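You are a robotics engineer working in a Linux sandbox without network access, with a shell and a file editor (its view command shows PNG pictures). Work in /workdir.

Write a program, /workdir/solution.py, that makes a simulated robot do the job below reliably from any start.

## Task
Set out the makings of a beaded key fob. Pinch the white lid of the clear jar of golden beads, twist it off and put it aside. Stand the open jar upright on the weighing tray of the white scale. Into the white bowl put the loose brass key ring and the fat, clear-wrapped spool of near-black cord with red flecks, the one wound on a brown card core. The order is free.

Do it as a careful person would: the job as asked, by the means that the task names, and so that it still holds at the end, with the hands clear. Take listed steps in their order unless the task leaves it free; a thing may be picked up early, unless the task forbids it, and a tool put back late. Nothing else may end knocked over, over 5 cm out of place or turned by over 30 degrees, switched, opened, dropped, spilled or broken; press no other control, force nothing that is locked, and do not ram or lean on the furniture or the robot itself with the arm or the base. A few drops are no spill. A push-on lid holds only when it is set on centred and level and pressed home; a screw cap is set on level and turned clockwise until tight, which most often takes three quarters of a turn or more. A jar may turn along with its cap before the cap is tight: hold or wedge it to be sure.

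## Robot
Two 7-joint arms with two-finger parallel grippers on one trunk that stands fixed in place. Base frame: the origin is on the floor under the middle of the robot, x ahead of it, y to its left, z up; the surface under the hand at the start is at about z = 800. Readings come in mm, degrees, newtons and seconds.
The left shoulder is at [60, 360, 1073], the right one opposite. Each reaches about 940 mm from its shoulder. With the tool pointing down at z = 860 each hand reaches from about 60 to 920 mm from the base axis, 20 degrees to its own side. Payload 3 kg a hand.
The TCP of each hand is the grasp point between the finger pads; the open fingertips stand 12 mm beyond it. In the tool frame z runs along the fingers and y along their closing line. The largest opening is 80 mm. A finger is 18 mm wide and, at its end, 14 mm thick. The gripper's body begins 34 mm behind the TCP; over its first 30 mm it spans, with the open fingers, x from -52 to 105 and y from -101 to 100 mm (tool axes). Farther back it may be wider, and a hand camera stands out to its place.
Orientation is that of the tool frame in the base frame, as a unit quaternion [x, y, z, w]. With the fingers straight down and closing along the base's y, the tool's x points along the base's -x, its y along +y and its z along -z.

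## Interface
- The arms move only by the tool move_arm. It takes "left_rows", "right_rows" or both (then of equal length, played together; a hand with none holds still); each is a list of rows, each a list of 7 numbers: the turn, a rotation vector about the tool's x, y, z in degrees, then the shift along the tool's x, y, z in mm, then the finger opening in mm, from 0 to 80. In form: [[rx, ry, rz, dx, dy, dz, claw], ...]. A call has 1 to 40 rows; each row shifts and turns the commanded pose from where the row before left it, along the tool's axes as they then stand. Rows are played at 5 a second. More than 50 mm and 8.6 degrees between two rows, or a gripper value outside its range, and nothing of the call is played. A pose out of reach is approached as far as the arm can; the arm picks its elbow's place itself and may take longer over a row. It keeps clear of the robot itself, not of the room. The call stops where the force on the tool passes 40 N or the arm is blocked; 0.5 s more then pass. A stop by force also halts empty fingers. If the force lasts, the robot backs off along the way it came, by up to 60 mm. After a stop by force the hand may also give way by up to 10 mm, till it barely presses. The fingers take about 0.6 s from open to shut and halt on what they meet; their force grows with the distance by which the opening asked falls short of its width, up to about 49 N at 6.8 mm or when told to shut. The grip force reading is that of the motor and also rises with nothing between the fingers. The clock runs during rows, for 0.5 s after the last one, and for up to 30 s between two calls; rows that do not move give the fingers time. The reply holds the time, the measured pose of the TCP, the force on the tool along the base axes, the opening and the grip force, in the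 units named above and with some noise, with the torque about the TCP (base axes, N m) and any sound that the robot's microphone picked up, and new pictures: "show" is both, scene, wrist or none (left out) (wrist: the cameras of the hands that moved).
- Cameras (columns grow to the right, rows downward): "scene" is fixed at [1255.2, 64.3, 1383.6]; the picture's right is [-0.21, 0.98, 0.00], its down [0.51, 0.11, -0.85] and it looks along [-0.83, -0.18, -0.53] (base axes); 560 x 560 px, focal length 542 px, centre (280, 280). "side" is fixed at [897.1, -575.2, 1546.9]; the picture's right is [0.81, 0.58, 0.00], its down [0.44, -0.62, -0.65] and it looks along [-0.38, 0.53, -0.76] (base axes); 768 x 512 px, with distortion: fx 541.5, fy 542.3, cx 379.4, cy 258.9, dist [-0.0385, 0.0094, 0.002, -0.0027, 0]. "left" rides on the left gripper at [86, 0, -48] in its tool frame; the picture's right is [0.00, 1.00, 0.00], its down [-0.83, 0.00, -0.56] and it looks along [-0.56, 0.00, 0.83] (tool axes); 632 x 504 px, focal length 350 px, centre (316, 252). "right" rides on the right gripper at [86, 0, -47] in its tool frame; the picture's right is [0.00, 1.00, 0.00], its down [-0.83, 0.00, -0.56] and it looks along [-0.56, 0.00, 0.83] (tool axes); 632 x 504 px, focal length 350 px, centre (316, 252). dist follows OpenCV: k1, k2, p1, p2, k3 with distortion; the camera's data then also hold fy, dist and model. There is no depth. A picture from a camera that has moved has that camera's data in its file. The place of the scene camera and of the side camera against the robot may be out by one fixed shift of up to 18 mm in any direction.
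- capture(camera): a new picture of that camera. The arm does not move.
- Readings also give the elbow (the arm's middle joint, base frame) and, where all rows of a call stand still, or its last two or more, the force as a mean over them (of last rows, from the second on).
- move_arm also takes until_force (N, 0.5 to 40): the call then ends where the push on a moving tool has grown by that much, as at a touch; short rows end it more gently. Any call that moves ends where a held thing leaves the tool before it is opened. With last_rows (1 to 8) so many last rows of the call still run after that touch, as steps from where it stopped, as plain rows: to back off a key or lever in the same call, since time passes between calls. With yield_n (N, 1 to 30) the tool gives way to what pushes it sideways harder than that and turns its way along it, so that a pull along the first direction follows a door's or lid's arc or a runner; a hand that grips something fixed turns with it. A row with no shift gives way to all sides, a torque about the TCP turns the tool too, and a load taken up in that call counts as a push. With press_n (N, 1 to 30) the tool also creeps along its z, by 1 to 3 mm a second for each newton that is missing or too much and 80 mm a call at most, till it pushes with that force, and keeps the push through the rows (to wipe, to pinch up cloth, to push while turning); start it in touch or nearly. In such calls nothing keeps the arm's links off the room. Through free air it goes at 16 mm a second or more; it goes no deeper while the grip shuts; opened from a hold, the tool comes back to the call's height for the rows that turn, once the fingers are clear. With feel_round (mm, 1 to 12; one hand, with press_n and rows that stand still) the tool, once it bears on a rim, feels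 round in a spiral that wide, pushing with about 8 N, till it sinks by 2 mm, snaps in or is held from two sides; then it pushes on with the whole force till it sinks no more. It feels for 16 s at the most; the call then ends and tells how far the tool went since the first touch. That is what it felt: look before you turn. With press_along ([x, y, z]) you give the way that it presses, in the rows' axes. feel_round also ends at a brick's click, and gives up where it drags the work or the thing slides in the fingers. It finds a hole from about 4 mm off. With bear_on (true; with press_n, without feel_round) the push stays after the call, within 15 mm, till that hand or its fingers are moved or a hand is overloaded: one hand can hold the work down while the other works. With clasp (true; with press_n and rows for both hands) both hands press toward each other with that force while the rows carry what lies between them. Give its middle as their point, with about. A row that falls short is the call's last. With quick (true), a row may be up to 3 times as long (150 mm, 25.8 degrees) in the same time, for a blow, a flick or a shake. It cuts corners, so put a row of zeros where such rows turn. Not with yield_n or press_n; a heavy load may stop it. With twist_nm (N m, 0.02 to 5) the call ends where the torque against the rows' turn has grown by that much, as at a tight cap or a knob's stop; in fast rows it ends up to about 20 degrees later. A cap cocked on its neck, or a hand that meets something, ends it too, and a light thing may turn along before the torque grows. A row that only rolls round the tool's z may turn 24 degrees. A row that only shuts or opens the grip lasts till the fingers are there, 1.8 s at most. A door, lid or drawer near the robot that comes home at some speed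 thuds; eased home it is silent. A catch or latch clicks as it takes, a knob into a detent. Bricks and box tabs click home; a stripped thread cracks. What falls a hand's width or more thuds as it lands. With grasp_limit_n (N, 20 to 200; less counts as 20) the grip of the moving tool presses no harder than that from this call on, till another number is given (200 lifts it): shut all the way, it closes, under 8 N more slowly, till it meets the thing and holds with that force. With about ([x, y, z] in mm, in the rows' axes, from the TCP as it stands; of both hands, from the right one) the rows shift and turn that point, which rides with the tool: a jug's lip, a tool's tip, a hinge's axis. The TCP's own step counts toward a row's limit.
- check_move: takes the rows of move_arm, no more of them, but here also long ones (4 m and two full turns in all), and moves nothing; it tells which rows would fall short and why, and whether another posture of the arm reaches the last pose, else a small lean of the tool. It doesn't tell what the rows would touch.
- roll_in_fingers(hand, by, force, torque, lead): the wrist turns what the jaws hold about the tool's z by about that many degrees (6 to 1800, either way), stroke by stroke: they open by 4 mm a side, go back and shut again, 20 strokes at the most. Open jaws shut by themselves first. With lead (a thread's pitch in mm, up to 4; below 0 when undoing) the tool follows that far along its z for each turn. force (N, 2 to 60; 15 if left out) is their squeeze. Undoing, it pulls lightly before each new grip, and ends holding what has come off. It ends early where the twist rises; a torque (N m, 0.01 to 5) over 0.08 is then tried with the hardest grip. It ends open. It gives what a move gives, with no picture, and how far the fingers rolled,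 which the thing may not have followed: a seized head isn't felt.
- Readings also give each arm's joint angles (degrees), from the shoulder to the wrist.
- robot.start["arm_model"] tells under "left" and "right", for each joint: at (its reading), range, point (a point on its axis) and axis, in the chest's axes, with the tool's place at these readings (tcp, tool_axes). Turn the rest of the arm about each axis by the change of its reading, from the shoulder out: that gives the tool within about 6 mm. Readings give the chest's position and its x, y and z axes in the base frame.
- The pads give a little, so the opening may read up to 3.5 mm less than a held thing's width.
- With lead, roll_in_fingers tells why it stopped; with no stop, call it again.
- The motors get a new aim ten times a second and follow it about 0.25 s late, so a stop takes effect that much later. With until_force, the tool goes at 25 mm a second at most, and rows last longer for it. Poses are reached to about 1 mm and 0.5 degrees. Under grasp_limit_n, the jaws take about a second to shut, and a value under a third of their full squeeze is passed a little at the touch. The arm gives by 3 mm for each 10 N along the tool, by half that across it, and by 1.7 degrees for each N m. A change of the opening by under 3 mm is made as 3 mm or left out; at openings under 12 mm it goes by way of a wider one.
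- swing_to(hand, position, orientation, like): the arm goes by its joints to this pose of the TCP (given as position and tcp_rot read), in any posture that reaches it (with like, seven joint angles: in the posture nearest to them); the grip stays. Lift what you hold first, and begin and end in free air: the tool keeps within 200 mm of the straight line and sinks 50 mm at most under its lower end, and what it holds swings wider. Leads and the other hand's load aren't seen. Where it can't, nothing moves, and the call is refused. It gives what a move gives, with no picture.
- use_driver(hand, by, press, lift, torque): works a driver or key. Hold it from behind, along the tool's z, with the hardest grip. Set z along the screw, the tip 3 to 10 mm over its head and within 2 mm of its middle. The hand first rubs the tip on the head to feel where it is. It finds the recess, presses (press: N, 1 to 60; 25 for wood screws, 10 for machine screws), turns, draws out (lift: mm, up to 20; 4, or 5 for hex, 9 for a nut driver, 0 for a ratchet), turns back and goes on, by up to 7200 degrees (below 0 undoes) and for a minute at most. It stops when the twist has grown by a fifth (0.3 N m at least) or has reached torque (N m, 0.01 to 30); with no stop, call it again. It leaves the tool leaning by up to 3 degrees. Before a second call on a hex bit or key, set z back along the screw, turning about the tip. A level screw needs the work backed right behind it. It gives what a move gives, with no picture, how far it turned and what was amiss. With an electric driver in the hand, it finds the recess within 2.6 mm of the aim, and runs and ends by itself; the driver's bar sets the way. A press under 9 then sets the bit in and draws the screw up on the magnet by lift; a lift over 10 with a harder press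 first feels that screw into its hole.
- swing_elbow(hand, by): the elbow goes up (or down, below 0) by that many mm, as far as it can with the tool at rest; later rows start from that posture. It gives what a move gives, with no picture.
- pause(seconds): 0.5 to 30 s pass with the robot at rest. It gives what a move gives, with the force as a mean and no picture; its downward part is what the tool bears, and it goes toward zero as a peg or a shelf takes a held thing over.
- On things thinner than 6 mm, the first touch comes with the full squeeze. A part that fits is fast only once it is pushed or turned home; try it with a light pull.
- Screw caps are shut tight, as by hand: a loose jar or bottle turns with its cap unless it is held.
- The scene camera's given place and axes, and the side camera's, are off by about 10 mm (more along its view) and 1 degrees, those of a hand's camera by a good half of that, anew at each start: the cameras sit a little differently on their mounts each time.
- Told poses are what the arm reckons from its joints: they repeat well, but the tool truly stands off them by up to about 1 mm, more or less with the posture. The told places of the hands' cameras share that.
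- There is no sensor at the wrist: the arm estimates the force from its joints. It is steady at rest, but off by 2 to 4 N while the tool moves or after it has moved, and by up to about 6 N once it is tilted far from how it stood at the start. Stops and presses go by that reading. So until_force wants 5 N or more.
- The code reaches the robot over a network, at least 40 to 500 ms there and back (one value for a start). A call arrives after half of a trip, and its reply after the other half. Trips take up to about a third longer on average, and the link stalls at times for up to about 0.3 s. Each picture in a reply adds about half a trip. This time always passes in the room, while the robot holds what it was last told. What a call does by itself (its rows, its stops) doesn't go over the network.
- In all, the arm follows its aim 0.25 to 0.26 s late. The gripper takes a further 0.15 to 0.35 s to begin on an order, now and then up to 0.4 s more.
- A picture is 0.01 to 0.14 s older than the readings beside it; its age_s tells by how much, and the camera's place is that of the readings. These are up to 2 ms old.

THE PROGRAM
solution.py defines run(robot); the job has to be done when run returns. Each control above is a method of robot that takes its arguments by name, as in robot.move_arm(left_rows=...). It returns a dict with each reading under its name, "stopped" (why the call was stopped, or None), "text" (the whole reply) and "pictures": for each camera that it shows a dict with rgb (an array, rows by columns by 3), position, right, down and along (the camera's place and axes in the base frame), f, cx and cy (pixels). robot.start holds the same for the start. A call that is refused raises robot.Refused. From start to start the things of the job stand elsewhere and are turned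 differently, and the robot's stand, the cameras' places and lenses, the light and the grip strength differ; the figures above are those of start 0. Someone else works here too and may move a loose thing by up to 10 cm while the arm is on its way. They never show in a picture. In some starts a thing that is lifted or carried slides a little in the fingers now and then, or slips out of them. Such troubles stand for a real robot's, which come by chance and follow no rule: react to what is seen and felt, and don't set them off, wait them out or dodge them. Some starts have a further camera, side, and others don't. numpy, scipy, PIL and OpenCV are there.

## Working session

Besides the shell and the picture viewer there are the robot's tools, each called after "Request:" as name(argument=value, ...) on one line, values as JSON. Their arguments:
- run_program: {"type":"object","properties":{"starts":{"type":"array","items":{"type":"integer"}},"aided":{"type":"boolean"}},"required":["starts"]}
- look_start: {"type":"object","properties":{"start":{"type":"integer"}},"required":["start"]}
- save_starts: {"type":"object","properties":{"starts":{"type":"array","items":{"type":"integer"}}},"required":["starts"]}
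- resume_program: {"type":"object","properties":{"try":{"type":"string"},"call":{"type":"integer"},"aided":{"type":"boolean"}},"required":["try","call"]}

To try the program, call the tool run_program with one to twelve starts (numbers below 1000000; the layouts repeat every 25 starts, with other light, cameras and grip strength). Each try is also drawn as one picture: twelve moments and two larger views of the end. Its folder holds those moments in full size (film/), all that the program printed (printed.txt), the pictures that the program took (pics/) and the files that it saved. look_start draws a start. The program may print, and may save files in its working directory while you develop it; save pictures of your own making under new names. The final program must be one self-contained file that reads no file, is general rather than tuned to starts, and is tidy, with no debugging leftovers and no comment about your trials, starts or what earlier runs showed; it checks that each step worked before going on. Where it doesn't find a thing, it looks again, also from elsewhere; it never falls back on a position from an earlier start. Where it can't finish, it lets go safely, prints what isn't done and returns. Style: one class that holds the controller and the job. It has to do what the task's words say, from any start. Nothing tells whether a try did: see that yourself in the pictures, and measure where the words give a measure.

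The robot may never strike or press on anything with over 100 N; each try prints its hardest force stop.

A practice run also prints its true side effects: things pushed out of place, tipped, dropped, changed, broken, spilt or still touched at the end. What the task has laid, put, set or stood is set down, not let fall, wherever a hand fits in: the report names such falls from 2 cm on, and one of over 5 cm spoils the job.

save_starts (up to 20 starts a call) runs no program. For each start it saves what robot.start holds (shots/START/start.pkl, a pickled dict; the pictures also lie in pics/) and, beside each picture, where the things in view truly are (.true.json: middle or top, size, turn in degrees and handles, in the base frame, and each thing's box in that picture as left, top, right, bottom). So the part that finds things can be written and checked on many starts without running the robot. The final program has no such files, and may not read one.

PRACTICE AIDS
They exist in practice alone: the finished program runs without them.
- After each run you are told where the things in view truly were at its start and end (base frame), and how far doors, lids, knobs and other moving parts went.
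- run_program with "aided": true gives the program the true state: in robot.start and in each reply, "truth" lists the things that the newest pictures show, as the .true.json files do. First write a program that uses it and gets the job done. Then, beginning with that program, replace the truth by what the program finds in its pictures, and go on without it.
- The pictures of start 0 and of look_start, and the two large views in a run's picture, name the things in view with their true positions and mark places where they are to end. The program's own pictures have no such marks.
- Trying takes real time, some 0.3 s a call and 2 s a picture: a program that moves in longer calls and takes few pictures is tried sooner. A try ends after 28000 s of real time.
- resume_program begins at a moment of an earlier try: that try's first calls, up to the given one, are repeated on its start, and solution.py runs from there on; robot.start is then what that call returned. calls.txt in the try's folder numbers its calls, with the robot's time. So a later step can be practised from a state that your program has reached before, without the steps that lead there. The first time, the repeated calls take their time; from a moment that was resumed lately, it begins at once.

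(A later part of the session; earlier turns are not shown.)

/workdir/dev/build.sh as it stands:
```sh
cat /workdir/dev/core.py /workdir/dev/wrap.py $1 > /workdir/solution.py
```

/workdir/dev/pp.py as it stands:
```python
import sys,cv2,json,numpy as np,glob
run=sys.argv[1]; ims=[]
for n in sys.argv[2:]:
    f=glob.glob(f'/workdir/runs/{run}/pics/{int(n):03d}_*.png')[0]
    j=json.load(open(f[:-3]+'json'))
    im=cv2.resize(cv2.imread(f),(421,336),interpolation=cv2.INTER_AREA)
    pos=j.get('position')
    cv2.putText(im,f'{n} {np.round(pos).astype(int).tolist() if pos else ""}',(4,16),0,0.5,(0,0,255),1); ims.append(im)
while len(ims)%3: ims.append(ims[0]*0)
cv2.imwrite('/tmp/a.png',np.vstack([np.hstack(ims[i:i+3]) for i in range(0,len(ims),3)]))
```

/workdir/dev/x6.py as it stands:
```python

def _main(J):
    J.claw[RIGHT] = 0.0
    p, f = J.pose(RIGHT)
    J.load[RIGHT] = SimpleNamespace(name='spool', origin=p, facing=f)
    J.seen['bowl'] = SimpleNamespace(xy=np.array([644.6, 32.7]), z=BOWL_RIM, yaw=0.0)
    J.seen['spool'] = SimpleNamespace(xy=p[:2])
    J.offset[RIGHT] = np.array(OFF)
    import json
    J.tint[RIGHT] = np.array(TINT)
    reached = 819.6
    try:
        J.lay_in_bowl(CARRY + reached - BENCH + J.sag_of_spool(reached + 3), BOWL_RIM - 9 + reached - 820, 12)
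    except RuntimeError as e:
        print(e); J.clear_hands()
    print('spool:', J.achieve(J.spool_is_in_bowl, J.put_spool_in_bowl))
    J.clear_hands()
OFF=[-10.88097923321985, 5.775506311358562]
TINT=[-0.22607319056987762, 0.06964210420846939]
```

Request:
resume_program(try="055_start190", call=109)

```text
start 190: the program ran to its end; ended at 288 s after 49 calls; force stops 0; side effects: brass key ring was let fall 3 cm into its place; picture: runs/057_start190/film.png
truly, at the start (base frame, mm): bead jar middle [636.0, -260.0, 846.0], turned -88.0 degrees; wrapped red and teal spool middle [761.0, -281.0, 818.0], turned -90.0 degrees; bead bowl top [645.0, 33.0, 807.0], turned 18.0 degrees; brass key ring middle [618.0, -66.0, 802.0], turned -32.0 degrees; bench scale pan top [728.0, 240.0, 818.0], turned -90.0 degrees; bench scale tare button middle [624.0, 185.0, 819.0], slid to -0.0 (shut 0.0, open 2.0); bench scale middle [710.0, 240.0, 809.0], turned -90.0 degrees; bead bowl middle [645.0, 33.0, 823.0], turned 18.0 degrees; bead jar lid middle [636.0, -260.0, 889.0], turned -88.0 degrees; wrapped lilac spool middle [877.0, 142.0, 814.0], turned 174.0 degrees; wrapped coral spool middle [888.0, 186.0, 814.0], turned 72.0 degrees; iceland blue cord spool middle [953.0, -2.0, 922.0], turned -90.0 degrees; wrapped ivory spool middle [904.0, 294.0, 814.0], turned 46.0 degrees; sea blue cord spool middle [982.0, -3.0, 956.0], turned -90.0 degrees; prussian blue cord spool middle [953.0, -32.0, 922.0], turned -90.0 degrees; blossom twin pack middle [935.0, 239.0, 814.0], turned -52.0 degrees
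truly, at the end (base frame, mm): bead jar middle [733.0, 240.0, 864.0], turned -171.0 degrees; wrapped red and teal spool middle [634.0, 62.0, 831.0], turned -149.0 degrees; bead bowl top [640.0, 47.0, 807.0], turned 15.0 degrees; brass key ring middle [636.0, 48.0, 809.0], turned -111.0 degrees; bench scale pan top [728.0, 240.0, 818.0], turned -90.0 degrees; bead jar lid middle [666.0, -390.0, 807.0], turned 22.0 degrees
truly, parts that move: bench scale tare button slides from 0 (shut) to 2 (open) mm: -0 at the start, -0 to -0 on the way, -0 at the end
the spool slipped out of the fingers
spool: True
```

```bash
cd /workdir; d=$(ls -d runs/057*); cat $d/log.txt | sed 's/ J \[.*//' | cut -c1-130 | head -42
```

```text
#1 209.8 r _main.sag_of_spool.lower 11 [677.9, -80.9, 821.9] [0, 0, 0] F [0.5, 1.5, 1.4] o 0.0 29.8 
PRINT the spool slipped out of the fingers
#2 210.7 l clear_hands.release.fingers 2 [440.7, 460.2, 1131.9] [0, 0, 0] F [0.6, 0.4, 0.5] o 79.6 0.1 
#3 211.9 r clear_hands.release.fingers 2 [677.9, -80.8, 822.2] [0, 0, 0] F [0.6, 1.4, 1.3] o 19.9 0.0 
#4 213.3 r clear_hands.rise.move 4 [677.7, -81.5, 959.5] [0, 0, 0] F [0.8, 0.4, -0.6] o 19.9 0.1 
#5 216.8 r park.travel.move 11 [441.8, -479.3, 1129.9] [0, 0, 0] F [1.2, 0.8, 0.9] o 80.0 0.1 
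#6 221.1 r sight.travel.move 15 [644.9, 30.7, 905.7] [0, 0, 0] F [0.5, 0.0, 0.3] o 80.0 0.0 
#7 look r
      spot ['right', 'bowl'] -> {'xy': [644.49, 33.53], 'z': 846.0, 'yaw': 0.0} 
      bowl_contents [] -> (True, False) 
#8 223.4 r search.travel.move 7 [520.0, -18.7, 1129.5] [0, 0, 0] F [0.7, 1.0, 0.1] o 80.0 0.0 
#9 look r
      spot ['right', 'spool'] -> {'xy': [688.0, -40.0], 'z': 868.0, 'yaw': 0.0, 'upright': False, 'merit': 1.78} 
#10 225.6 r sight.travel.move 6 [688.0, -41.0, 928.1] [0, 0, 0] F [1.0, 1.6, 1.4] o 80.0 0.0 
#11 look r
      spot ['right', 'spool'] -> {'xy': [690.03, -37.7], 'z': 868.0, 'yaw': 5.0, 'upright': False, 'merit': 1.77} 
#12 226.6 r rake_spool.lower.move 1 [692.9, -60.1, 928.0] [0, 0, 5] F [1.6, 2.2, 0.3] o 80.0 0.0 
#13 230.6 r put_spool_in_bowl.rake_spool.lower 17 [693.4, -62.8, 851.7] [0, 0, 5] F [1.4, 0.7, 1.7] o 80.0 0.0 
#14 231.4 r put_spool_in_bowl.rake_spool.move 1 [692.0, -60.3, 850.4] [0, 0, 5] F [1.6, 0.8, 0.5] o 80.0 0.1 
#15 232.9 r put_spool_in_bowl.rake_spool.lower 5 [692.3, -59.1, 833.5] [0, 0, 5] F [1.1, -0.1, 1.8] o 80.0 0.0 
#16 236.1 r put_spool_in_bowl.rake_spool.move 13 [697.6, -119.7, 833.9] [0, 0, 5] F [1.5, 1.3, 0.5] o 80.0 0.0 
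#17 237.1 r rake_spool.rise.move 2 [697.4, -120.0, 893.1] [0, 0, 5] F [0.4, 1.2, 0.0] o 80.0 0.0 
#18 239.0 r sight.travel.move 6 [643.1, 35.6, 906.3] [0, 0, 0] F [0.6, 0.6, 0.4] o 80.0 0.0 
#19 look r
      spot ['right', 'bowl'] -> {'xy': [638.79, 40.44], 'z': 846.0, 'yaw': 0.0} 
      bowl_contents [] -> (True, False) 
#20 241.1 r search.travel.move 6 [649.1, -29.5, 1129.9] [0, 0, 0] F [0.8, -0.3, 0.3] o 80.0 0.1 
#21 look r
      spot ['right', 'spool'] -> {'xy': [694.0, -92.0], 'z': 868.0, 'yaw': 0.0, 'upright': False, 'merit': 2.06} 
#22 243.1 r sight.travel.move 5 [695.3, -92.9, 927.8] [0, 0, 0] F [1.6, 0.1, -0.6] o 80.0 0.1 
#23 look r
      spot ['right', 'spool'] -> {'xy': [695.03, -92.7], 'z': 868.0, 'yaw': 5.0, 'upright': False, 'merit': 2.09} 
#24 244.2 r put_spool_in_bowl.lower.move 1 [694.9, -93.0, 927.8] [0, 0, 5] F [1.1, 0.9, 0.3] o 80.0 0.0 
#25 249.4 r achieve.put_spool_in_bowl.lower 23 [694.3, -92.3, 819.9] [0, 0, 5] F [1.2, 0.5, 1.9] o 80.0 0.1 
#26 251.5 r put_spool_in_bowl.grip.fingers 2 [696.8, -92.0, 826.5] [1, 0, 5] F [-0.2, -0.9, 11.5] o 35.9 40.3 
#27 252.7 r bring_to_bowl.rise.move 3 [694.0, -92.0, 870.9] [0, 0, 5] F [2.1, -0.1, -0.7] o 35.9 39.9 
#28 253.4 r bring_to_bowl.rise.move 1 [697.1, -91.7, 878.0] [1, 0, 5] F [1.3, 0.6, -1.0] o 35.9 40.1 
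#29 254.4 r bring_to_bowl.travel.move 1 [687.4, -69.4, 877.7] [0, 0, 0] F [1.2, 0.8, 0.1] o 35.9 40.0 
#30 257.6 r put_spool_in_bowl.sag_of_spool.lower 13 [688.0, -69.0, 827.2] [0, 0, 0] F [1.2, 0.6, 1.9] o 35.9 39.8 stopped in row 1
#31 259.1 r put_spool_in_bowl.sag_of_spool.lower 3 [687.4, -69.5, 827.1] [0, 0, 0] F [1.0, -0.2, 1.1] o 35.9 39.7 stopped in row 3
#32 260.3 r lay_in_bowl.rise.move 3 [686.8, -69.5, 881.5] [0, 0, 0] F [1.8, -0.2, -0.9] o 35.9 40.3 
#33 262.4 r put_spool_in_bowl.lay_in_bowl.move 8 [639.0, 40.5, 883.0] [0, 0, 0] F [0.7, 0.2, 0.3] o 35.9 39.9 
```

```bash
cd /workdir; sed 's/    reached = 819.6/    reached = 819.6; J.troubles = -5/' dev/x6.py > dev/x8.py; sh dev/build.sh /workdir/dev/x8.py
```

```text
(no output)
```

Request:
resume_program(try="053_start190", call=120)

```text
start 190: the program ran to its end; ended at 274 s after 35 calls; force stops 0; side effects: brass key ring was let fall 3 cm into its place; picture: runs/058_start190/film.png
truly, at the start (base frame, mm): bead jar middle [636.0, -260.0, 846.0], turned -88.0 degrees; wrapped red and teal spool middle [761.0, -281.0, 818.0], turned -90.0 degrees; bead bowl top [645.0, 33.0, 807.0], turned 18.0 degrees; brass key ring middle [618.0, -66.0, 802.0], turned -32.0 degrees; bench scale pan top [728.0, 240.0, 818.0], turned -90.0 degrees; bench scale tare button middle [624.0, 185.0, 819.0], slid to -0.0 (shut 0.0, open 2.0); bench scale middle [710.0, 240.0, 809.0], turned -90.0 degrees; bead bowl middle [645.0, 33.0, 823.0], turned 18.0 degrees; bead jar lid middle [636.0, -260.0, 889.0], turned -88.0 degrees; wrapped lilac spool middle [877.0, 142.0, 814.0], turned 174.0 degrees; wrapped coral spool middle [888.0, 186.0, 814.0], turned 72.0 degrees; iceland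 blue cord spool middle [953.0, -2.0, 922.0], turned -90.0 degrees; wrapped ivory spool middle [904.0, 294.0, 814.0], turned 46.0 degrees; sea blue cord spool middle [982.0, -3.0, 956.0], turned -90.0 degrees; prussian blue cord spool middle [953.0, -32.0, 922.0], turned -90.0 degrees; blossom twin pack middle [935.0, 239.0, 814.0], turned -52.0 degrees
truly, at the end (base frame, mm): bead jar middle [733.0, 240.0, 864.0], turned -171.0 degrees; wrapped red and teal spool middle [633.0, 40.0, 844.0], turned 34.0 degrees; bead bowl top [641.0, 35.0, 807.0], turned 23.0 degrees; brass key ring middle [638.0, 36.0, 809.0], turned -103.0 degrees; bench scale pan top [728.0, 240.0, 818.0], turned -90.0 degrees; bead jar lid middle [666.0, -390.0, 807.0], turned 22.0 degrees
truly, parts that move: bench scale tare button slides from 0 (shut) to 2 (open) mm: -0 at the start, -0 to -0 on the way, -0 at the end; mailing box lid turns from 0 (shut) to 115 (open) degrees: -0 at the start, -0 to -0 on the way, -0 at the end
the spool has slid down in the fingers
spool: True
```

```bash
cd /workdir; d=$(ls -d runs/058*); cat $d/log.txt | sed 's/ J \[.*//' | cut -c1-130 | head -22; cp dev/core.py dev/core_v59.py; cp dev/core.py solution.py
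```

```text
#1 216.7 r _main.sag_of_spool.lower 13 [678.3, -83.0, 823.3] [0, 0, 0] F [1.1, 0.5, 1.7] o 35.5 41.3 
#2 218.1 r sag_of_spool.release.fingers 2 [678.3, -83.0, 823.2] [0, 0, 0] F [1.2, 0.5, 1.7] o 59.5 0.0 
PRINT the spool has slid down in the fingers
#3 219.0 l clear_hands.release.fingers 2 [440.5, 460.3, 1132.0] [0, 0, 0] F [1.0, 0.0, 0.9] o 79.6 0.1 
#4 220.2 r clear_hands.release.fingers 2 [678.3, -83.0, 823.2] [0, 0, 0] F [0.9, 0.5, 1.6] o 79.6 0.0 
#5 221.6 r clear_hands.rise.move 4 [677.9, -83.3, 959.3] [0, 0, 0] F [1.6, 1.5, -0.1] o 79.6 0.1 
#6 224.4 r park.travel.move 11 [439.6, -479.8, 1129.4] [0, 0, 0] F [0.8, 2.5, -0.6] o 79.6 0.0 
#7 228.1 r sight.travel.move 15 [644.3, 32.4, 905.5] [0, 0, 0] F [0.6, 1.2, 0.6] o 79.6 0.1 
#8 look r
      spot ['right', 'bowl'] -> {'xy': [644.45, 33.56], 'z': 846.0, 'yaw': 0.0} 
      bowl_contents [] -> (True, False) 
#9 230.3 r search.travel.move 7 [520.8, -20.6, 1130.1] [0, 0, 0] F [1.1, 1.0, 0.1] o 79.6 0.1 
#10 look r
      spot ['right', 'spool'] -> {'xy': [680.12, -78.61], 'z': 868.0, 'yaw': -10.0, 'upright': False, 'merit': 1.99} 
#11 232.5 r sight.travel.move 6 [680.7, -78.2, 928.5] [0, 0, -10] F [0.3, 1.7, -0.1] o 79.6 0.0 
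#12 look r
      spot ['right', 'spool'] -> {'xy': [678.12, -82.61], 'z': 868.0, 'yaw': 0.0, 'upright': False, 'merit': 2.0} 
#13 233.8 r put_spool_in_bowl.lower.move 2 [677.4, -82.2, 928.1] [0, 0, 0] F [1.1, 1.0, 0.5] o 79.6 0.0 
#14 239.1 r achieve.put_spool_in_bowl.lower 24 [678.5, -82.9, 818.8] [0, 0, 0] F [0.8, 0.4, 1.4] o 79.6 0.0 
#15 241.2 r put_spool_in_bowl.grip.fingers 2 [678.5, -82.9, 818.9] [0, 0, 0] F [0.8, 0.4, 1.4] o 35.9 40.9 
#16 242.4 r bring_to_bowl.rise.move 3 [678.5, -82.6, 876.4] [0, 0, 0] F [0.9, 1.2, -1.6] o 35.9 40.6 
#17 245.6 r put_spool_in_bowl.sag_of_spool.lower 13 [678.5, -82.4, 822.0] [0, 0, 0] F [0.5, 1.1, 1.2] o 35.9 40.5 
```

Request:
run_program(starts=[191,192,193,194,195,196,197,198,199,200,201,202])

```text
start 191: the program ran to its end; ended at 241 s after 110 calls; force stops 0; side effects: none; picture: runs/059_start191/film.png
truly, at the start (base frame, mm): bead jar middle [633.0, -258.0, 846.0], turned -59.0 degrees; wrapped red and teal spool middle [761.0, -331.0, 818.0], turned -90.0 degrees; bead bowl top [682.0, -21.0, 807.0], turned 66.0 degrees; brass key ring middle [711.0, -126.0, 802.0], turned -142.0 degrees; bench scale pan top [728.0, 190.0, 818.0], turned -90.0 degrees; bead jar lid middle [633.0, -258.0, 889.0], turned -59.0 degrees; bench scale tare button middle [624.0, 135.0, 819.0], slid to -0.0 (shut 0.0, open 2.0); bench scale middle [710.0, 190.0, 809.0], turned -90.0 degrees; bead bowl middle [682.0, -21.0, 823.0], turned 66.0 degrees; wrapped lilac spool middle [877.0, 92.0, 814.0], turned 174.0 degrees; wrapped coral spool middle [888.0, 136.0, 814.0], turned 72.0 degrees
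truly, at the end (base frame, mm): bead jar middle [732.0, 189.0, 864.0], turned -155.0 degrees; wrapped red and teal spool middle [670.0, -14.0, 840.0], turned -96.0 degrees; bead bowl top [682.0, -21.0, 807.0], turned 66.0 degrees; brass key ring middle [684.0, -22.0, 809.0], turned 112.0 degrees; bench scale pan top [728.0, 190.0, 818.0], turned -90.0 degrees; bead jar lid middle [651.0, -404.0, 807.0], turned 51.0 degrees; order card middle [670.0, 620.0, 800.0], turned -94.0 degrees
truly, parts that move: bench scale tare button slides from 0 (shut) to 2 (open) mm: -0 at the start, -0 to -0 on the way, -0 at the end; mailing box lid turns from 0 (shut) to 115 (open) degrees: -0 at the start, -0 to -0 on the way, -0 at the end
Done: the lid twisted off and put aside
Done: the open jar on the scale
Done: the key ring in the bowl
Done: the spool in the bowl

start 192: the program ran to its end; ended at 220 s after 113 calls; force stops 0; side effects: none; picture: runs/059_start192/film.png
truly, at the start (base frame, mm): bead jar middle [690.0, -85.0, 846.0], turned 29.0 degrees; wrapped red and teal spool middle [661.0, -281.0, 818.0], turned -90.0 degrees; bead bowl top [567.0, 60.0, 807.0], turned -49.0 degrees; brass key ring middle [605.0, -73.0, 802.0], turned 86.0 degrees; bench scale pan top [628.0, 240.0, 818.0], turned -90.0 degrees; bench scale middle [610.0, 240.0, 809.0], turned -90.0 degrees; bead jar lid middle [690.0, -85.0, 889.0], turned 29.0 degrees; bench scale tare button middle [524.0, 185.0, 819.0], slid to -0.0 (shut 0.0, open 2.0); bead bowl middle [567.0, 60.0, 823.0], turned -49.0 degrees; wrapped lilac spool middle [777.0, 141.0, 814.0], turned 174.0 degrees; wrapped coral spool middle [788.0, 186.0, 814.0], turned 72.0 degrees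; iceland blue cord spool middle [853.0, -2.0, 922.0], turned -90.0 degrees; wrapped ivory spool middle [804.0, 293.0, 814.0], turned 46.0 degrees; sea blue cord spool middle [882.0, -3.0, 956.0], turned -90.0 degrees; blossom twin pack middle [835.0, 239.0, 814.0], turned -52.0 degrees; clear pack of orange cord middle [837.0, 114.0, 815.0], turned -90.0 degrees
truly, at the end (base frame, mm): bead jar middle [633.0, 240.0, 864.0], turned -69.0 degrees; wrapped red and teal spool middle [557.0, 70.0, 840.0], turned -101.0 degrees; bead bowl top [568.0, 60.0, 807.0], turned -49.0 degrees; brass key ring middle [568.0, 57.0, 809.0], turned -21.0 degrees; bench scale pan top [628.0, 240.0, 818.0], turned -90.0 degrees; bead jar lid middle [564.0, -345.0, 807.0], turned 138.0 degrees; order card middle [570.0, 670.0, 800.0], turned -94.0 degrees; bench scale middle [610.0, 240.0, 809.0], turned -90.0 degrees; bench scale tare button middle [524.0, 185.0, 819.0], slid to -0.0 (shut 0.0, open 2.0); sponge middle [570.0, -750.0, 816.0]
truly, parts that move: bench scale tare button slides from 0 (shut) to 2 (open) mm: -0 at the start, -0 to -0 on the way, -0 at the end; mailing box lid turns from 0 (shut) to 115 (open) degrees: -0 at the start, -0 to -0 on the way, -0 at the end
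Done: the lid twisted off and put aside
Done: the open jar on the scale
Done: the key ring in the bowl
Done: the spool in the bowl

start 193: the program ran to its end; ended at 252 s after 130 calls; force stops 0; side effects: none; picture: runs/059_start193/film.png
truly, at the start (base frame, mm): bead jar middle [713.0, -242.0, 846.0], turned 100.0 degrees; wrapped red and teal spool middle [761.0, -331.0, 818.0], turned -90.0 degrees; bead bowl top [652.0, -5.0, 807.0], turned 138.0 degrees; brass key ring middle [611.0, -117.0, 802.0], turned 169.0 degrees; bench scale pan top [728.0, 190.0, 818.0], turned -90.0 degrees; bench scale tare button middle [624.0, 135.0, 819.0], slid to -0.0 (shut 0.0, open 2.0); bead bowl middle [652.0, -5.0, 823.0], turned 138.0 degrees; bead jar lid middle [713.0, -242.0, 889.0], turned 100.0 degrees; bench scale middle [710.0, 190.0, 809.0], turned -90.0 degrees; wrapped lilac spool middle [877.0, 91.0, 814.0], turned 174.0 degrees; wrapped coral spool middle [888.0, 136.0, 814.0], turned 72.0 degrees; iceland blue cord spool middle [953.0, -52.0, 922.0], turned -90.0 degrees; sea blue cord spool middle [982.0, -53.0, 956.0], turned -90.0 degrees
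truly, at the end (base frame, mm): bead jar middle [726.0, 198.0, 864.0], turned 4.0 degrees; wrapped red and teal spool middle [644.0, -11.0, 844.0], turned 95.0 degrees; bead bowl top [652.0, -4.0, 807.0], turned 140.0 degrees; brass key ring middle [651.0, -4.0, 809.0], turned 99.0 degrees; bench scale pan top [728.0, 190.0, 818.0], turned -90.0 degrees; bead jar lid middle [664.0, -414.0, 807.0], turned -150.0 degrees; order card middle [670.0, 620.0, 800.0], turned -94.0 degrees
truly, parts that move: bench scale tare button slides from 0 (shut) to 2 (open) mm: -0 at the start, -0 to -0 on the way, -0 at the end; mailing box lid turns from 0 (shut) to 115 (open) degrees: -0 at the start, -0 to -0 on the way, -0 at the end
Trouble: the spool slipped out of the fingers.
Done: the lid twisted off and put aside
Done: the open jar on the scale
Done: the key ring in the bowl
Done: the spool in the bowl

start 194: the program ran to its end; ended at 394 s after 182 calls; force stops 0; side effects: none; picture: runs/059_start194/film.png
truly, at the start (base frame, mm): bead jar middle [581.0, -131.0, 846.0], turned 126.0 degrees; wrapped red and teal spool middle [711.0, -281.0, 818.0], turned -90.0 degrees; bead bowl top [648.0, 64.0, 807.0], turned -127.0 degrees; brass key ring middle [562.0, -40.0, 802.0], turned 169.0 degrees; bench scale pan top [678.0, 240.0, 818.0], turned -90.0 degrees; bead jar lid middle [581.0, -131.0, 889.0], turned 126.0 degrees; bench scale tare button middle [574.0, 185.0, 819.0], slid to -0.0 (shut 0.0, open 2.0); bead bowl middle [648.0, 64.0, 823.0], turned -127.0 degrees; bench scale middle [660.0, 240.0, 809.0], turned -90.0 degrees; wrapped lilac spool middle [827.0, 141.0, 814.0], turned 174.0 degrees; iceland blue cord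 spool middle [903.0, -2.0, 922.0], turned -90.0 degrees; sea blue cord spool middle [932.0, -3.0, 956.0], turned -90.0 degrees; wrapped coral spool middle [838.0, 186.0, 814.0], turned 72.0 degrees; prussian blue cord spool middle [903.0, -32.0, 922.0], turned -90.0 degrees; wave blue cord spool middle [932.0, -32.0, 956.0], turned -90.0 degrees
truly, at the end (base frame, mm): bead jar middle [674.0, 240.0, 864.0], turned 38.0 degrees; wrapped red and teal spool middle [639.0, 69.0, 844.0], turned 35.0 degrees; bead bowl top [647.0, 64.0, 807.0], turned -128.0 degrees; brass key ring middle [649.0, 65.0, 809.0], turned 85.0 degrees; bench scale pan top [678.0, 240.0, 818.0], turned -90.0 degrees; bead jar lid middle [617.0, -345.0, 807.0], turned -125.0 degrees; order card middle [620.0, 670.0, 800.0], turned -94.0 degrees; bench scale tare button middle [574.0, 185.0, 819.0], slid to -0.0 (shut 0.0, open 2.0); bench scale middle [660.0, 240.0, 809.0], turned -90.0 degrees
truly, parts that move: bench scale tare button slides from 0 (shut) to 2 (open) mm: -0 at the start, -0 to -0 on the way, -0 at the end; mailing box lid turns from 0 (shut) to 115 (open) degrees: -0 at the start, -0 to -0 on the way, -0 at the end
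Trouble: the spool slipped out of the fingers.
Trouble: the spool slipped out of the fingers.
Trouble: the fingers closed to 0 mm, which is not the spool.
Done: the lid twisted off and put aside
Done: the open jar on the scale
Done: the key ring in the bowl
Done: the spool in the bowl

start 195: the program ran to its end; ended at 251 s after 128 calls; force stops 0; side effects: none; picture: runs/059_start195/film.png
truly, at the start (base frame, mm): bead jar middle [727.0, -8.0, 846.0], turned -93.0 degrees; wrapped red and teal spool middle [661.0, -281.0, 818.0], turned -90.0 degrees; bead bowl top [594.0, 47.0, 807.0], turned -52.0 degrees; brass key ring middle [527.0, -60.0, 802.0], turned 47.0 degrees; bench scale pan top [628.0, 240.0, 818.0], turned -90.0 degrees; bead jar lid middle [727.0, -8.0, 889.0], turned -93.0 degrees; bench scale middle [610.0, 240.0, 809.0], turned -90.0 degrees; bead bowl middle [594.0, 47.0, 823.0], turned -52.0 degrees; bench scale tare button middle [524.0, 185.0, 819.0], slid to -0.0 (shut 0.0, open 2.0); jade blue cord spool middle [853.0, -91.0, 922.0], turned -90.0 degrees; whale-fall blue cord spool middle [853.0, -61.0, 922.0], turned -90.0 degrees; kraft sample tray middle [870.0, -70.0, 944.0], turned -90.0 degrees; navy twin pack middle [812.0, -210.0, 814.0], turned -93.0 degrees; prussian blue cord spool middle [853.0, -32.0, 922.0], turned -90.0 degrees; moonlight blue cord spool middle [882.0, -62.0, 956.0], turned -90.0 degrees; slate twin pack middle [820.0, -164.0, 814.0], turned -110.0 degrees
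truly, at the end (base frame, mm): bead jar middle [624.0, 243.0, 864.0], turned 168.0 degrees; wrapped red and teal spool middle [576.0, 58.0, 837.0], turned -93.0 degrees; bead bowl top [594.0, 47.0, 807.0], turned -52.0 degrees; brass key ring middle [593.0, 47.0, 809.0], turned -13.0 degrees; bench scale pan top [628.0, 240.0, 818.0], turned -90.0 degrees; bead jar lid middle [571.0, -344.0, 807.0], turned 11.0 degrees; order card middle [570.0, 670.0, 800.0], turned -94.0 degrees; bench scale middle [610.0, 240.0, 809.0], turned -90.0 degrees; bench scale tare button middle [524.0, 185.0, 819.0], slid to -0.0 (shut 0.0, open 2.0); sponge middle [570.0, -750.0, 816.0]
truly, parts that move: bench scale tare button slides from 0 (shut) to 2 (open) mm: -0 at the start, -0 to -0 on the way, -0 at the end; mailing box lid turns from 0 (shut) to 115 (open) degrees: -0 at the start, -0 to -0 on the way, -0 at the end
Trouble: the closed jar slipped out of the fingers.
Done: the lid twisted off and put aside
Done: the open jar on the scale
Done: the key ring in the bowl
Done: the spool in the bowl

start 196: the program ran to its end; ended at 233 s after 108 calls; force stops 0; side effects: none; picture: runs/059_start196/film.png
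truly, at the start (base frame, mm): bead jar middle [617.0, -213.0, 846.0], turned 174.0 degrees; wrapped red and teal spool middle [711.0, -281.0, 818.0], turned -90.0 degrees; bead bowl top [626.0, 73.0, 807.0], turned 72.0 degrees; brass key ring middle [610.0, -48.0, 802.0], turned -158.0 degrees; bench scale pan top [678.0, 240.0, 818.0], turned -90.0 degrees; bead jar lid middle [617.0, -213.0, 889.0], turned 174.0 degrees; bench scale tare button middle [574.0, 185.0, 819.0], slid to -0.0 (shut 0.0, open 2.0); bead bowl middle [626.0, 73.0, 823.0], turned 72.0 degrees; bench scale middle [660.0, 240.0, 809.0], turned -90.0 degrees; wrapped lilac spool middle [827.0, 142.0, 814.0], turned 174.0 degrees; wrapped coral spool middle [838.0, 186.0, 814.0], turned 72.0 degrees; iceland blue cord spool middle [903.0, -2.0, 922.0], turned -90.0 degrees; sea blue cord spool middle [932.0, -3.0, 956.0], turned -90.0 degrees; prussian blue cord spool middle [903.0, -32.0, 922.0], turned -90.0 degrees
truly, at the end (base frame, mm): bead jar middle [678.0, 242.0, 864.0], turned 80.0 degrees; wrapped red and teal spool middle [617.0, 85.0, 840.0], turned -109.0 degrees; bead bowl top [626.0, 73.0, 807.0], turned 73.0 degrees; brass key ring middle [625.0, 73.0, 809.0], turned 119.0 degrees; bench scale pan top [678.0, 240.0, 818.0], turned -90.0 degrees; bead jar lid middle [619.0, -341.0, 807.0], turned -76.0 degrees; order card middle [620.0, 670.0, 800.0], turned -94.0 degrees; bench scale tare button middle [574.0, 185.0, 819.0], slid to -0.0 (shut 0.0, open 2.0); bench scale middle [660.0, 240.0, 809.0], turned -90.0 degrees
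truly, parts that move: bench scale tare button slides from 0 (shut) to 2 (open) mm: -0 at the start, -0 to -0 on the way, -0 at the end; mailing box lid turns from 0 (shut) to 115 (open) degrees: -0 at the start, -0 to -0 on the way, -0 at the end
Done: the lid twisted off and put aside
Done: the open jar on the scale
Done: the key ring in the bowl
Done: the spool in the bowl

start 197: the program ran to its end; ended at 223 s after 115 calls; force stops 0; side effects: none; picture: runs/059_start197/film.png
truly, at the start (base frame, mm): bead jar middle [673.0, -44.0, 846.0], turned -5.0 degrees; wrapped red and teal spool middle [661.0, -281.0, 818.0], turned -90.0 degrees; bead bowl top [648.0, 71.0, 807.0], turned 71.0 degrees; brass key ring middle [610.0, -74.0, 802.0], turned -82.0 degrees; bench scale pan top [628.0, 240.0, 818.0], turned -90.0 degrees; bead jar lid middle [673.0, -44.0, 889.0], turned -5.0 degrees; bench scale tare button middle [524.0, 185.0, 819.0], slid to -0.0 (shut 0.0, open 2.0); bench scale middle [610.0, 240.0, 809.0], turned -90.0 degrees; bead bowl middle [648.0, 71.0, 823.0], turned 71.0 degrees; jade blue cord spool middle [853.0, -91.0, 922.0], turned -90.0 degrees; whale-fall blue cord spool middle [853.0, -61.0, 922.0], turned -90.0 degrees; prussian blue cord spool middle [853.0, -32.0, 922.0], turned -90.0 degrees; navy twin pack middle [812.0, -210.0, 814.0], turned -93.0 degrees; kraft sample tray middle [870.0, -70.0, 944.0], turned -90.0 degrees; slate twin pack middle [820.0, -164.0, 814.0], turned -110.0 degrees; moonlight blue cord spool middle [882.0, -62.0, 956.0], turned -90.0 degrees
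truly, at the end (base frame, mm): bead jar middle [632.0, 243.0, 864.0], turned -100.0 degrees; wrapped red and teal spool middle [630.0, 84.0, 834.0], turned -82.0 degrees; bead bowl top [649.0, 71.0, 807.0], turned 70.0 degrees; brass key ring middle [650.0, 70.0, 809.0], turned -158.0 degrees; bench scale pan top [628.0, 240.0, 818.0], turned -90.0 degrees; bead jar lid middle [569.0, -353.0, 807.0], turned 105.0 degrees; order card middle [570.0, 670.0, 800.0], turned -94.0 degrees; bench scale middle [610.0, 240.0, 809.0], turned -90.0 degrees; bench scale tare button middle [524.0, 185.0, 819.0], slid to -0.0 (shut 0.0, open 2.0); sponge middle [570.0, -750.0, 816.0]
truly, parts that move: bench scale tare button slides from 0 (shut) to 2 (open) mm: -0 at the start, -0 to -0 on the way, -0 at the end; mailing box lid turns from 0 (shut) to 115 (open) degrees: -0 at the start, -0 to -0 on the way, -0 at the end
Done: the lid twisted off and put aside
Done: the open jar on the scale
Done: the key ring in the bowl
Done: the spool in the bowl

start 198: the program ran to its end; ended at 223 s after 114 calls; force stops 0; side effects: none; picture: runs/059_start198/film.png
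truly, at the start (base frame, mm): bead jar middle [578.0, -354.0, 846.0], turned 7.0 degrees; wrapped red and teal spool middle [711.0, -281.0, 818.0], turned -90.0 degrees; bead bowl top [693.0, 77.0, 807.0], turned 0.0 degrees; brass key ring middle [666.0, -30.0, 802.0], turned -164.0 degrees; bench scale pan top [678.0, 240.0, 818.0], turned -90.0 degrees; bead jar lid middle [578.0, -354.0, 889.0], turned 7.0 degrees; bench scale tare button middle [574.0, 185.0, 819.0], slid to -0.0 (shut 0.0, open 2.0); bead bowl middle [693.0, 77.0, 823.0], turned 0.0 degrees; bench scale middle [660.0, 240.0, 809.0], turned -90.0 degrees; iceland blue cord spool middle [903.0, -2.0, 922.0], turned -90.0 degrees; wrapped lilac spool middle [827.0, 142.0, 814.0], turned 174.0 degrees; sea blue cord spool middle [932.0, -3.0, 956.0], turned -90.0 degrees; wrapped coral spool middle [838.0, 186.0, 814.0], turned 72.0 degrees; prussian blue cord spool middle [903.0, -32.0, 922.0], turned -90.0 degrees; wave blue cord spool middle [932.0, -32.0, 956.0], turned -90.0 degrees; whale-fall blue cord spool middle [903.0, -61.0, 922.0], turned -90.0 degrees
truly, at the end (base frame, mm): bead jar middle [673.0, 246.0, 864.0], turned -74.0 degrees; wrapped red and teal spool middle [683.0, 88.0, 839.0], turned -104.0 degrees; bead bowl top [693.0, 77.0, 807.0], turned 0.0 degrees; brass key ring middle [692.0, 78.0, 809.0], turned 87.0 degrees; bench scale pan top [678.0, 240.0, 818.0], turned -90.0 degrees; order card middle [620.0, 670.0, 800.0], turned -94.0 degrees; bench scale tare button middle [574.0, 185.0, 819.0], slid to -0.0 (shut 0.0, open 2.0); bead jar lid middle [735.0, -414.0, 807.0], turned 117.0 degrees; bench scale middle [660.0, 240.0, 809.0], turned -90.0 degrees
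truly, parts that move: bench scale tare button slides from 0 (shut) to 2 (open) mm: -0 at the start, -0 to -0 on the way, -0 at the end; mailing box lid turns from 0 (shut) to 115 (open) degrees: -0 at the start, -0 to -0 on the way, -0 at the end
Done: the lid twisted off and put aside
Done: the open jar on the scale
Done: the key ring in the bowl
Done: the spool in the bowl

start 199: the program ran to its end; ended at 264 s after 132 calls; force stops 0; side effects: none; picture: runs/059_start199/film.png
truly, at the start (base frame, mm): bead jar middle [604.0, -269.0, 846.0], turned 140.0 degrees; wrapped red and teal spool middle [711.0, -281.0, 818.0], turned -90.0 degrees; bead bowl top [672.0, 48.0, 807.0], turned 167.0 degrees; brass key ring middle [663.0, -31.0, 802.0], turned 98.0 degrees; bench scale pan top [678.0, 240.0, 818.0], turned -90.0 degrees; bead jar lid middle [604.0, -269.0, 889.0], turned 140.0 degrees; bench scale tare button middle [574.0, 185.0, 819.0], slid to -0.0 (shut 0.0, open 2.0); bead bowl middle [672.0, 48.0, 823.0], turned 167.0 degrees; bench scale middle [660.0, 240.0, 809.0], turned -90.0 degrees; navy twin pack middle [862.0, -211.0, 814.0], turned -93.0 degrees; jade blue cord spool middle [903.0, -91.0, 922.0], turned -90.0 degrees; slate twin pack middle [870.0, -164.0, 814.0], turned -110.0 degrees; whale-fall blue cord spool middle [903.0, -61.0, 922.0], turned -90.0 degrees; kraft sample tray middle [920.0, -70.0, 944.0], turned -90.0 degrees; moonlight blue cord spool middle [932.0, -62.0, 956.0], turned -90.0 degrees; prussian blue cord spool middle [903.0, -32.0, 922.0], turned -90.0 degrees
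truly, at the end (base frame, mm): bead jar middle [681.0, 241.0, 864.0], turned 45.0 degrees; wrapped red and teal spool middle [656.0, 62.0, 840.0], turned -96.0 degrees; bead bowl top [672.0, 48.0, 807.0], turned 166.0 degrees; bench scale pan top [678.0, 240.0, 818.0], turned -90.0 degrees; bead jar lid middle [621.0, -392.0, 807.0], turned -111.0 degrees; order card middle [620.0, 670.0, 800.0], turned -94.0 degrees; bench scale tare button middle [574.0, 185.0, 819.0], slid to -0.0 (shut 0.0, open 2.0); bench scale middle [660.0, 240.0, 809.0], turned -90.0 degrees
truly, parts that move: bench scale tare button slides from 0 (shut) to 2 (open) mm: -0 at the start, -0 to -0 on the way, -0 at the end; mailing box lid turns from 0 (shut) to 115 (open) degrees: -0 at the start, -0 to -0 on the way, -0 at the end
Trouble: the ring slipped out of the fingers.
Done: the lid twisted off and put aside
Done: the open jar on the scale
Done: the key ring in the bowl
Done: the spool in the bowl

start 200: the program ran to its end; ended at 221 s after 111 calls; force stops 0; side effects: none; picture: runs/059_start200/film.png
truly, at the start (base frame, mm): bead jar middle [607.0, -393.0, 846.0], turned -58.0 degrees; wrapped red and teal spool middle [711.0, -331.0, 818.0], turned -90.0 degrees; bead bowl top [692.0, 10.0, 807.0], turned -104.0 degrees; brass key ring middle [543.0, -74.0, 802.0], turned 144.0 degrees; bench scale pan top [678.0, 190.0, 818.0], turned -90.0 degrees; bead jar lid middle [607.0, -393.0, 889.0], turned -58.0 degrees; bench scale tare button middle [574.0, 135.0, 819.0], slid to -0.0 (shut 0.0, open 2.0); bench scale middle [660.0, 190.0, 809.0], turned -90.0 degrees; bead bowl middle [692.0, 10.0, 823.0], turned -104.0 degrees; wrapped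 lilac spool middle [827.0, 91.0, 814.0], turned 174.0 degrees; wrapped coral spool middle [838.0, 136.0, 814.0], turned 72.0 degrees; iceland blue cord spool middle [903.0, -52.0, 922.0], turned -90.0 degrees; sea blue cord spool middle [932.0, -53.0, 956.0], turned -90.0 degrees; wrapped ivory spool middle [854.0, 243.0, 814.0], turned 46.0 degrees; prussian blue cord spool middle [903.0, -82.0, 922.0], turned -90.0 degrees
truly, at the end (base frame, mm): bead jar middle [679.0, 190.0, 864.0], turned -153.0 degrees; wrapped red and teal spool middle [676.0, 24.0, 835.0], turned -88.0 degrees; bead bowl top [693.0, 10.0, 807.0], turned -104.0 degrees; brass key ring middle [692.0, 10.0, 809.0], turned 144.0 degrees; bench scale pan top [678.0, 190.0, 818.0], turned -90.0 degrees; order card middle [620.0, 620.0, 800.0], turned -94.0 degrees; bead jar lid middle [615.0, -262.0, 807.0], turned 51.0 degrees
truly, parts that move: bench scale tare button slides from 0 (shut) to 2 (open) mm: -0 at the start, -0 to -0 on the way, -0 at the end; mailing box lid turns from 0 (shut) to 115 (open) degrees: -0 at the start, -0 to -0 on the way, -0 at the end
Done: the lid twisted off and put aside
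Done: the open jar on the scale
Done: the key ring in the bowl
Done: the spool in the bowl

start 201: the program ran to its end; ended at 256 s after 126 calls; force stops 0; side effects: none; picture: runs/059_start201/film.png
truly, at the start (base frame, mm): bead jar middle [690.0, -250.0, 846.0], turned -15.0 degrees; wrapped red and teal spool middle [661.0, -331.0, 818.0], turned -90.0 degrees; bead bowl top [576.0, 15.0, 807.0], turned -150.0 degrees; brass key ring middle [513.0, -88.0, 802.0], turned 175.0 degrees; bench scale pan top [628.0, 190.0, 818.0], turned -90.0 degrees; bead jar lid middle [690.0, -250.0, 889.0], turned -15.0 degrees; bench scale middle [610.0, 190.0, 809.0], turned -90.0 degrees; bench scale tare button middle [524.0, 135.0, 819.0], slid to -0.0 (shut 0.0, open 2.0); bead bowl middle [576.0, 15.0, 823.0], turned -150.0 degrees; wrapped coral spool middle [788.0, 136.0, 814.0], turned 72.0 degrees; wrapped lilac spool middle [777.0, 91.0, 814.0], turned 174.0 degrees; sea blue cord spool middle [882.0, -53.0, 956.0], turned -90.0 degrees; iceland blue cord spool middle [853.0, -52.0, 922.0], turned -90.0 degrees; wrapped ivory spool middle [804.0, 243.0, 814.0], turned 46.0 degrees; blossom twin pack middle [835.0, 189.0, 814.0], turned -52.0 degrees; blue cord cone middle [855.0, 300.0, 862.0], turned -90.0 degrees
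truly, at the end (base frame, mm): bead jar middle [635.0, 200.0, 864.0], turned -105.0 degrees; wrapped red and teal spool middle [558.0, 30.0, 836.0], turned -90.0 degrees; bead bowl top [576.0, 15.0, 807.0], turned -150.0 degrees; brass key ring middle [575.0, 17.0, 809.0], turned 117.0 degrees; bench scale pan top [628.0, 190.0, 818.0], turned -90.0 degrees; order card middle [570.0, 620.0, 800.0], turned -94.0 degrees; bead jar lid middle [567.0, -268.0, 807.0], turned 74.0 degrees
truly, parts that move: bench scale tare button slides from 0 (shut) to 2 (open) mm: -0 at the start, -0 to -0 on the way, -0 at the end; mailing box lid turns from 0 (shut) to 115 (open) degrees: -0 at the start, -0 to -0 on the way, -0 at the end
Trouble: the closed jar slipped out of the fingers.
Done: the lid twisted off and put aside
Done: the open jar on the scale
Done: the key ring in the bowl
Done: the spool in the bowl

start 202: the program ran to its end; ended at 249 s after 112 calls; force stops 0; side effects: none; picture: runs/059_start202/film.png
truly, at the start (base frame, mm): bead jar middle [636.0, -361.0, 846.0], turned 100.0 degrees; wrapped red and teal spool middle [761.0, -331.0, 818.0], turned -90.0 degrees; bead bowl top [655.0, 18.0, 807.0], turned 176.0 degrees; brass key ring middle [643.0, -92.0, 802.0], turned -29.0 degrees; bench scale pan top [728.0, 190.0, 818.0], turned -90.0 degrees; bead jar lid middle [636.0, -361.0, 889.0], turned 100.0 degrees; bench scale tare button middle [624.0, 135.0, 819.0], slid to -0.0 (shut 0.0, open 2.0)
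truly, at the end (base frame, mm): bead jar middle [736.0, 192.0, 864.0], turned 11.0 degrees; wrapped red and teal spool middle [645.0, 28.0, 838.0], turned -98.0 degrees; bead bowl top [654.0, 18.0, 807.0], turned 177.0 degrees; brass key ring middle [653.0, 17.0, 809.0], turned -112.0 degrees; bench scale pan top [728.0, 190.0, 818.0], turned -90.0 degrees; order card middle [670.0, 620.0, 800.0], turned -94.0 degrees
truly, parts that move: bench scale tare button slides from 0 (shut) to 2 (open) mm: -0 at the start, -0 to -0 on the way, -0 at the end; mailing box lid turns from 0 (shut) to 115 (open) degrees: -0 at the start, -0 to -0 on the way, -0 at the end
Done: the lid twisted off and put aside
Done: the open jar on the scale
Done: the key ring in the bowl
Done: the spool in the bowl
```

```bash
cd /workdir; for s in 199 202 194; do ls runs/059_start$s/pics | grep png | sed 's/.png//' | tr '\n' ' '; echo; done
```

```text
000_left 000_right 000_scene 000_side 007_right 010_right 012_right 015_right 039_right 049_right 057_right 061_left 063_left 066_left 068_left 080_left 084_right 086_right 088_right 091_right 093_right 108_right 110_right 112_right 122_right 127_right 130_right 132_right 134_right 145_right 150_right 153_right 156_left 159_right 
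000_left 000_right 000_scene 000_side 007_right 010_right 012_right 015_right 039_right 049_right 058_right 061_left 064_left 067_left 069_left 081_left 085_right 088_right 091_right 098_right 104_right 106_right 108_right 111_right 122_right 127_right 130_right 133_left 137_right 
000_left 000_right 000_scene 000_side 007_right 010_right 012_right 015_right 039_right 049_right 058_right 061_left 065_left 067_left 070_left 081_left 085_right 087_right 090_right 092_right 095_right 104_right 109_right 111_right 114_right 127_right 129_right 131_right 145_right 147_right 150_right 152_right 154_right 156_right 158_right 161_right 163_right 173_right 175_right 177_right 180_right 182_right 184_right 194_right 206_right 208_right 212_left 215_right 
```

View /workdir/runs/059_start202/film.png

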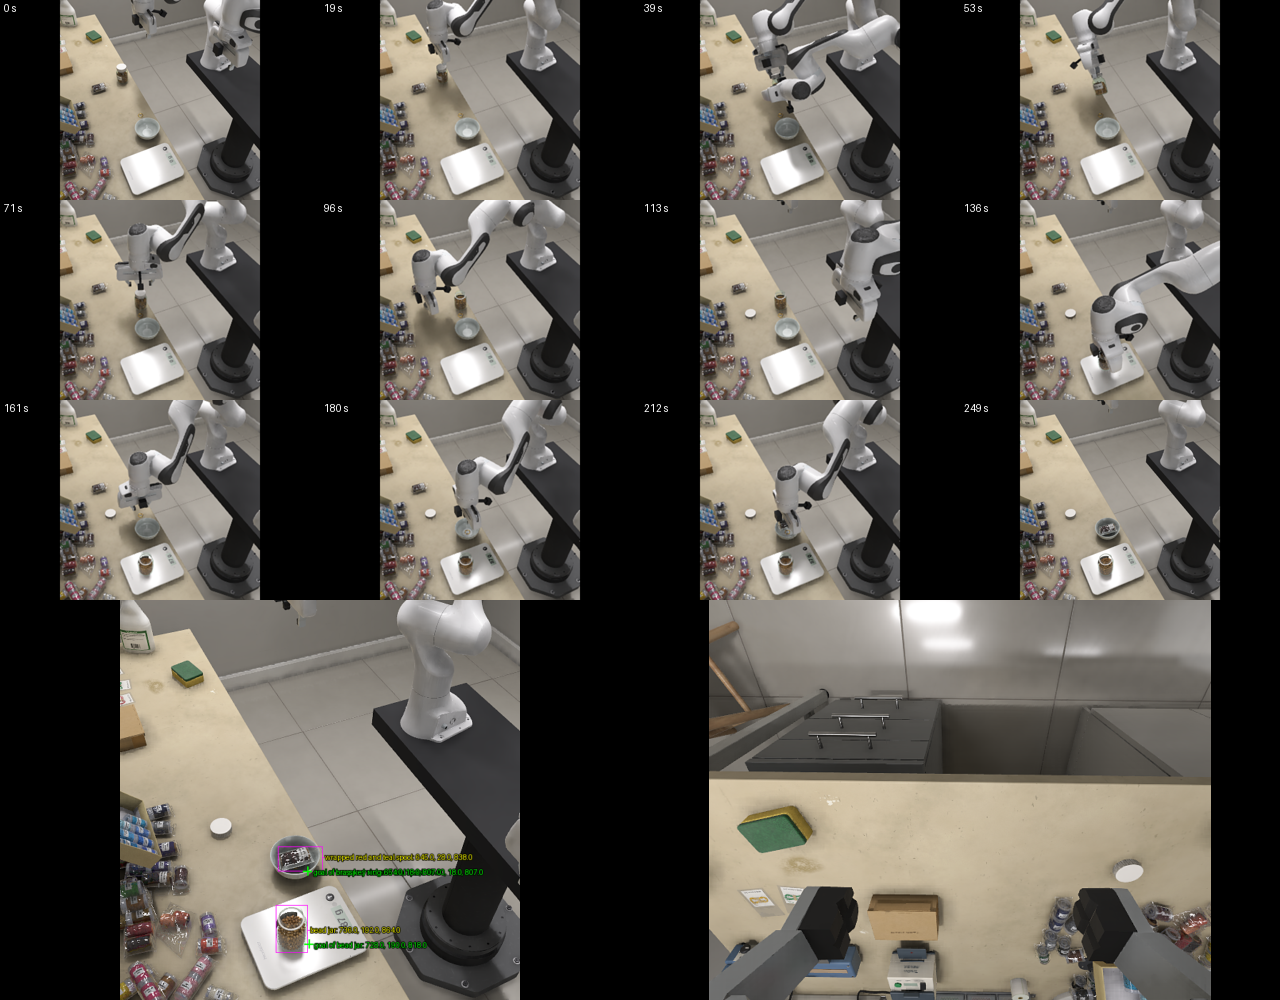

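```bash
cd /workdir; python3 dev/pp.py 059_start199 127 150 159; cp /tmp/a.png /tmp/b.png; python3 dev/pp.py 059_start194 147 150 152 154 156 158 163 184 215; python3 -c "
import cv2,numpy as np
cv2.imwrite('/tmp/a.png',np.vstack([cv2.imread('/tmp/b.png'),cv2.imread('/tmp/a.png')]))"
```

```text
(no output)
```

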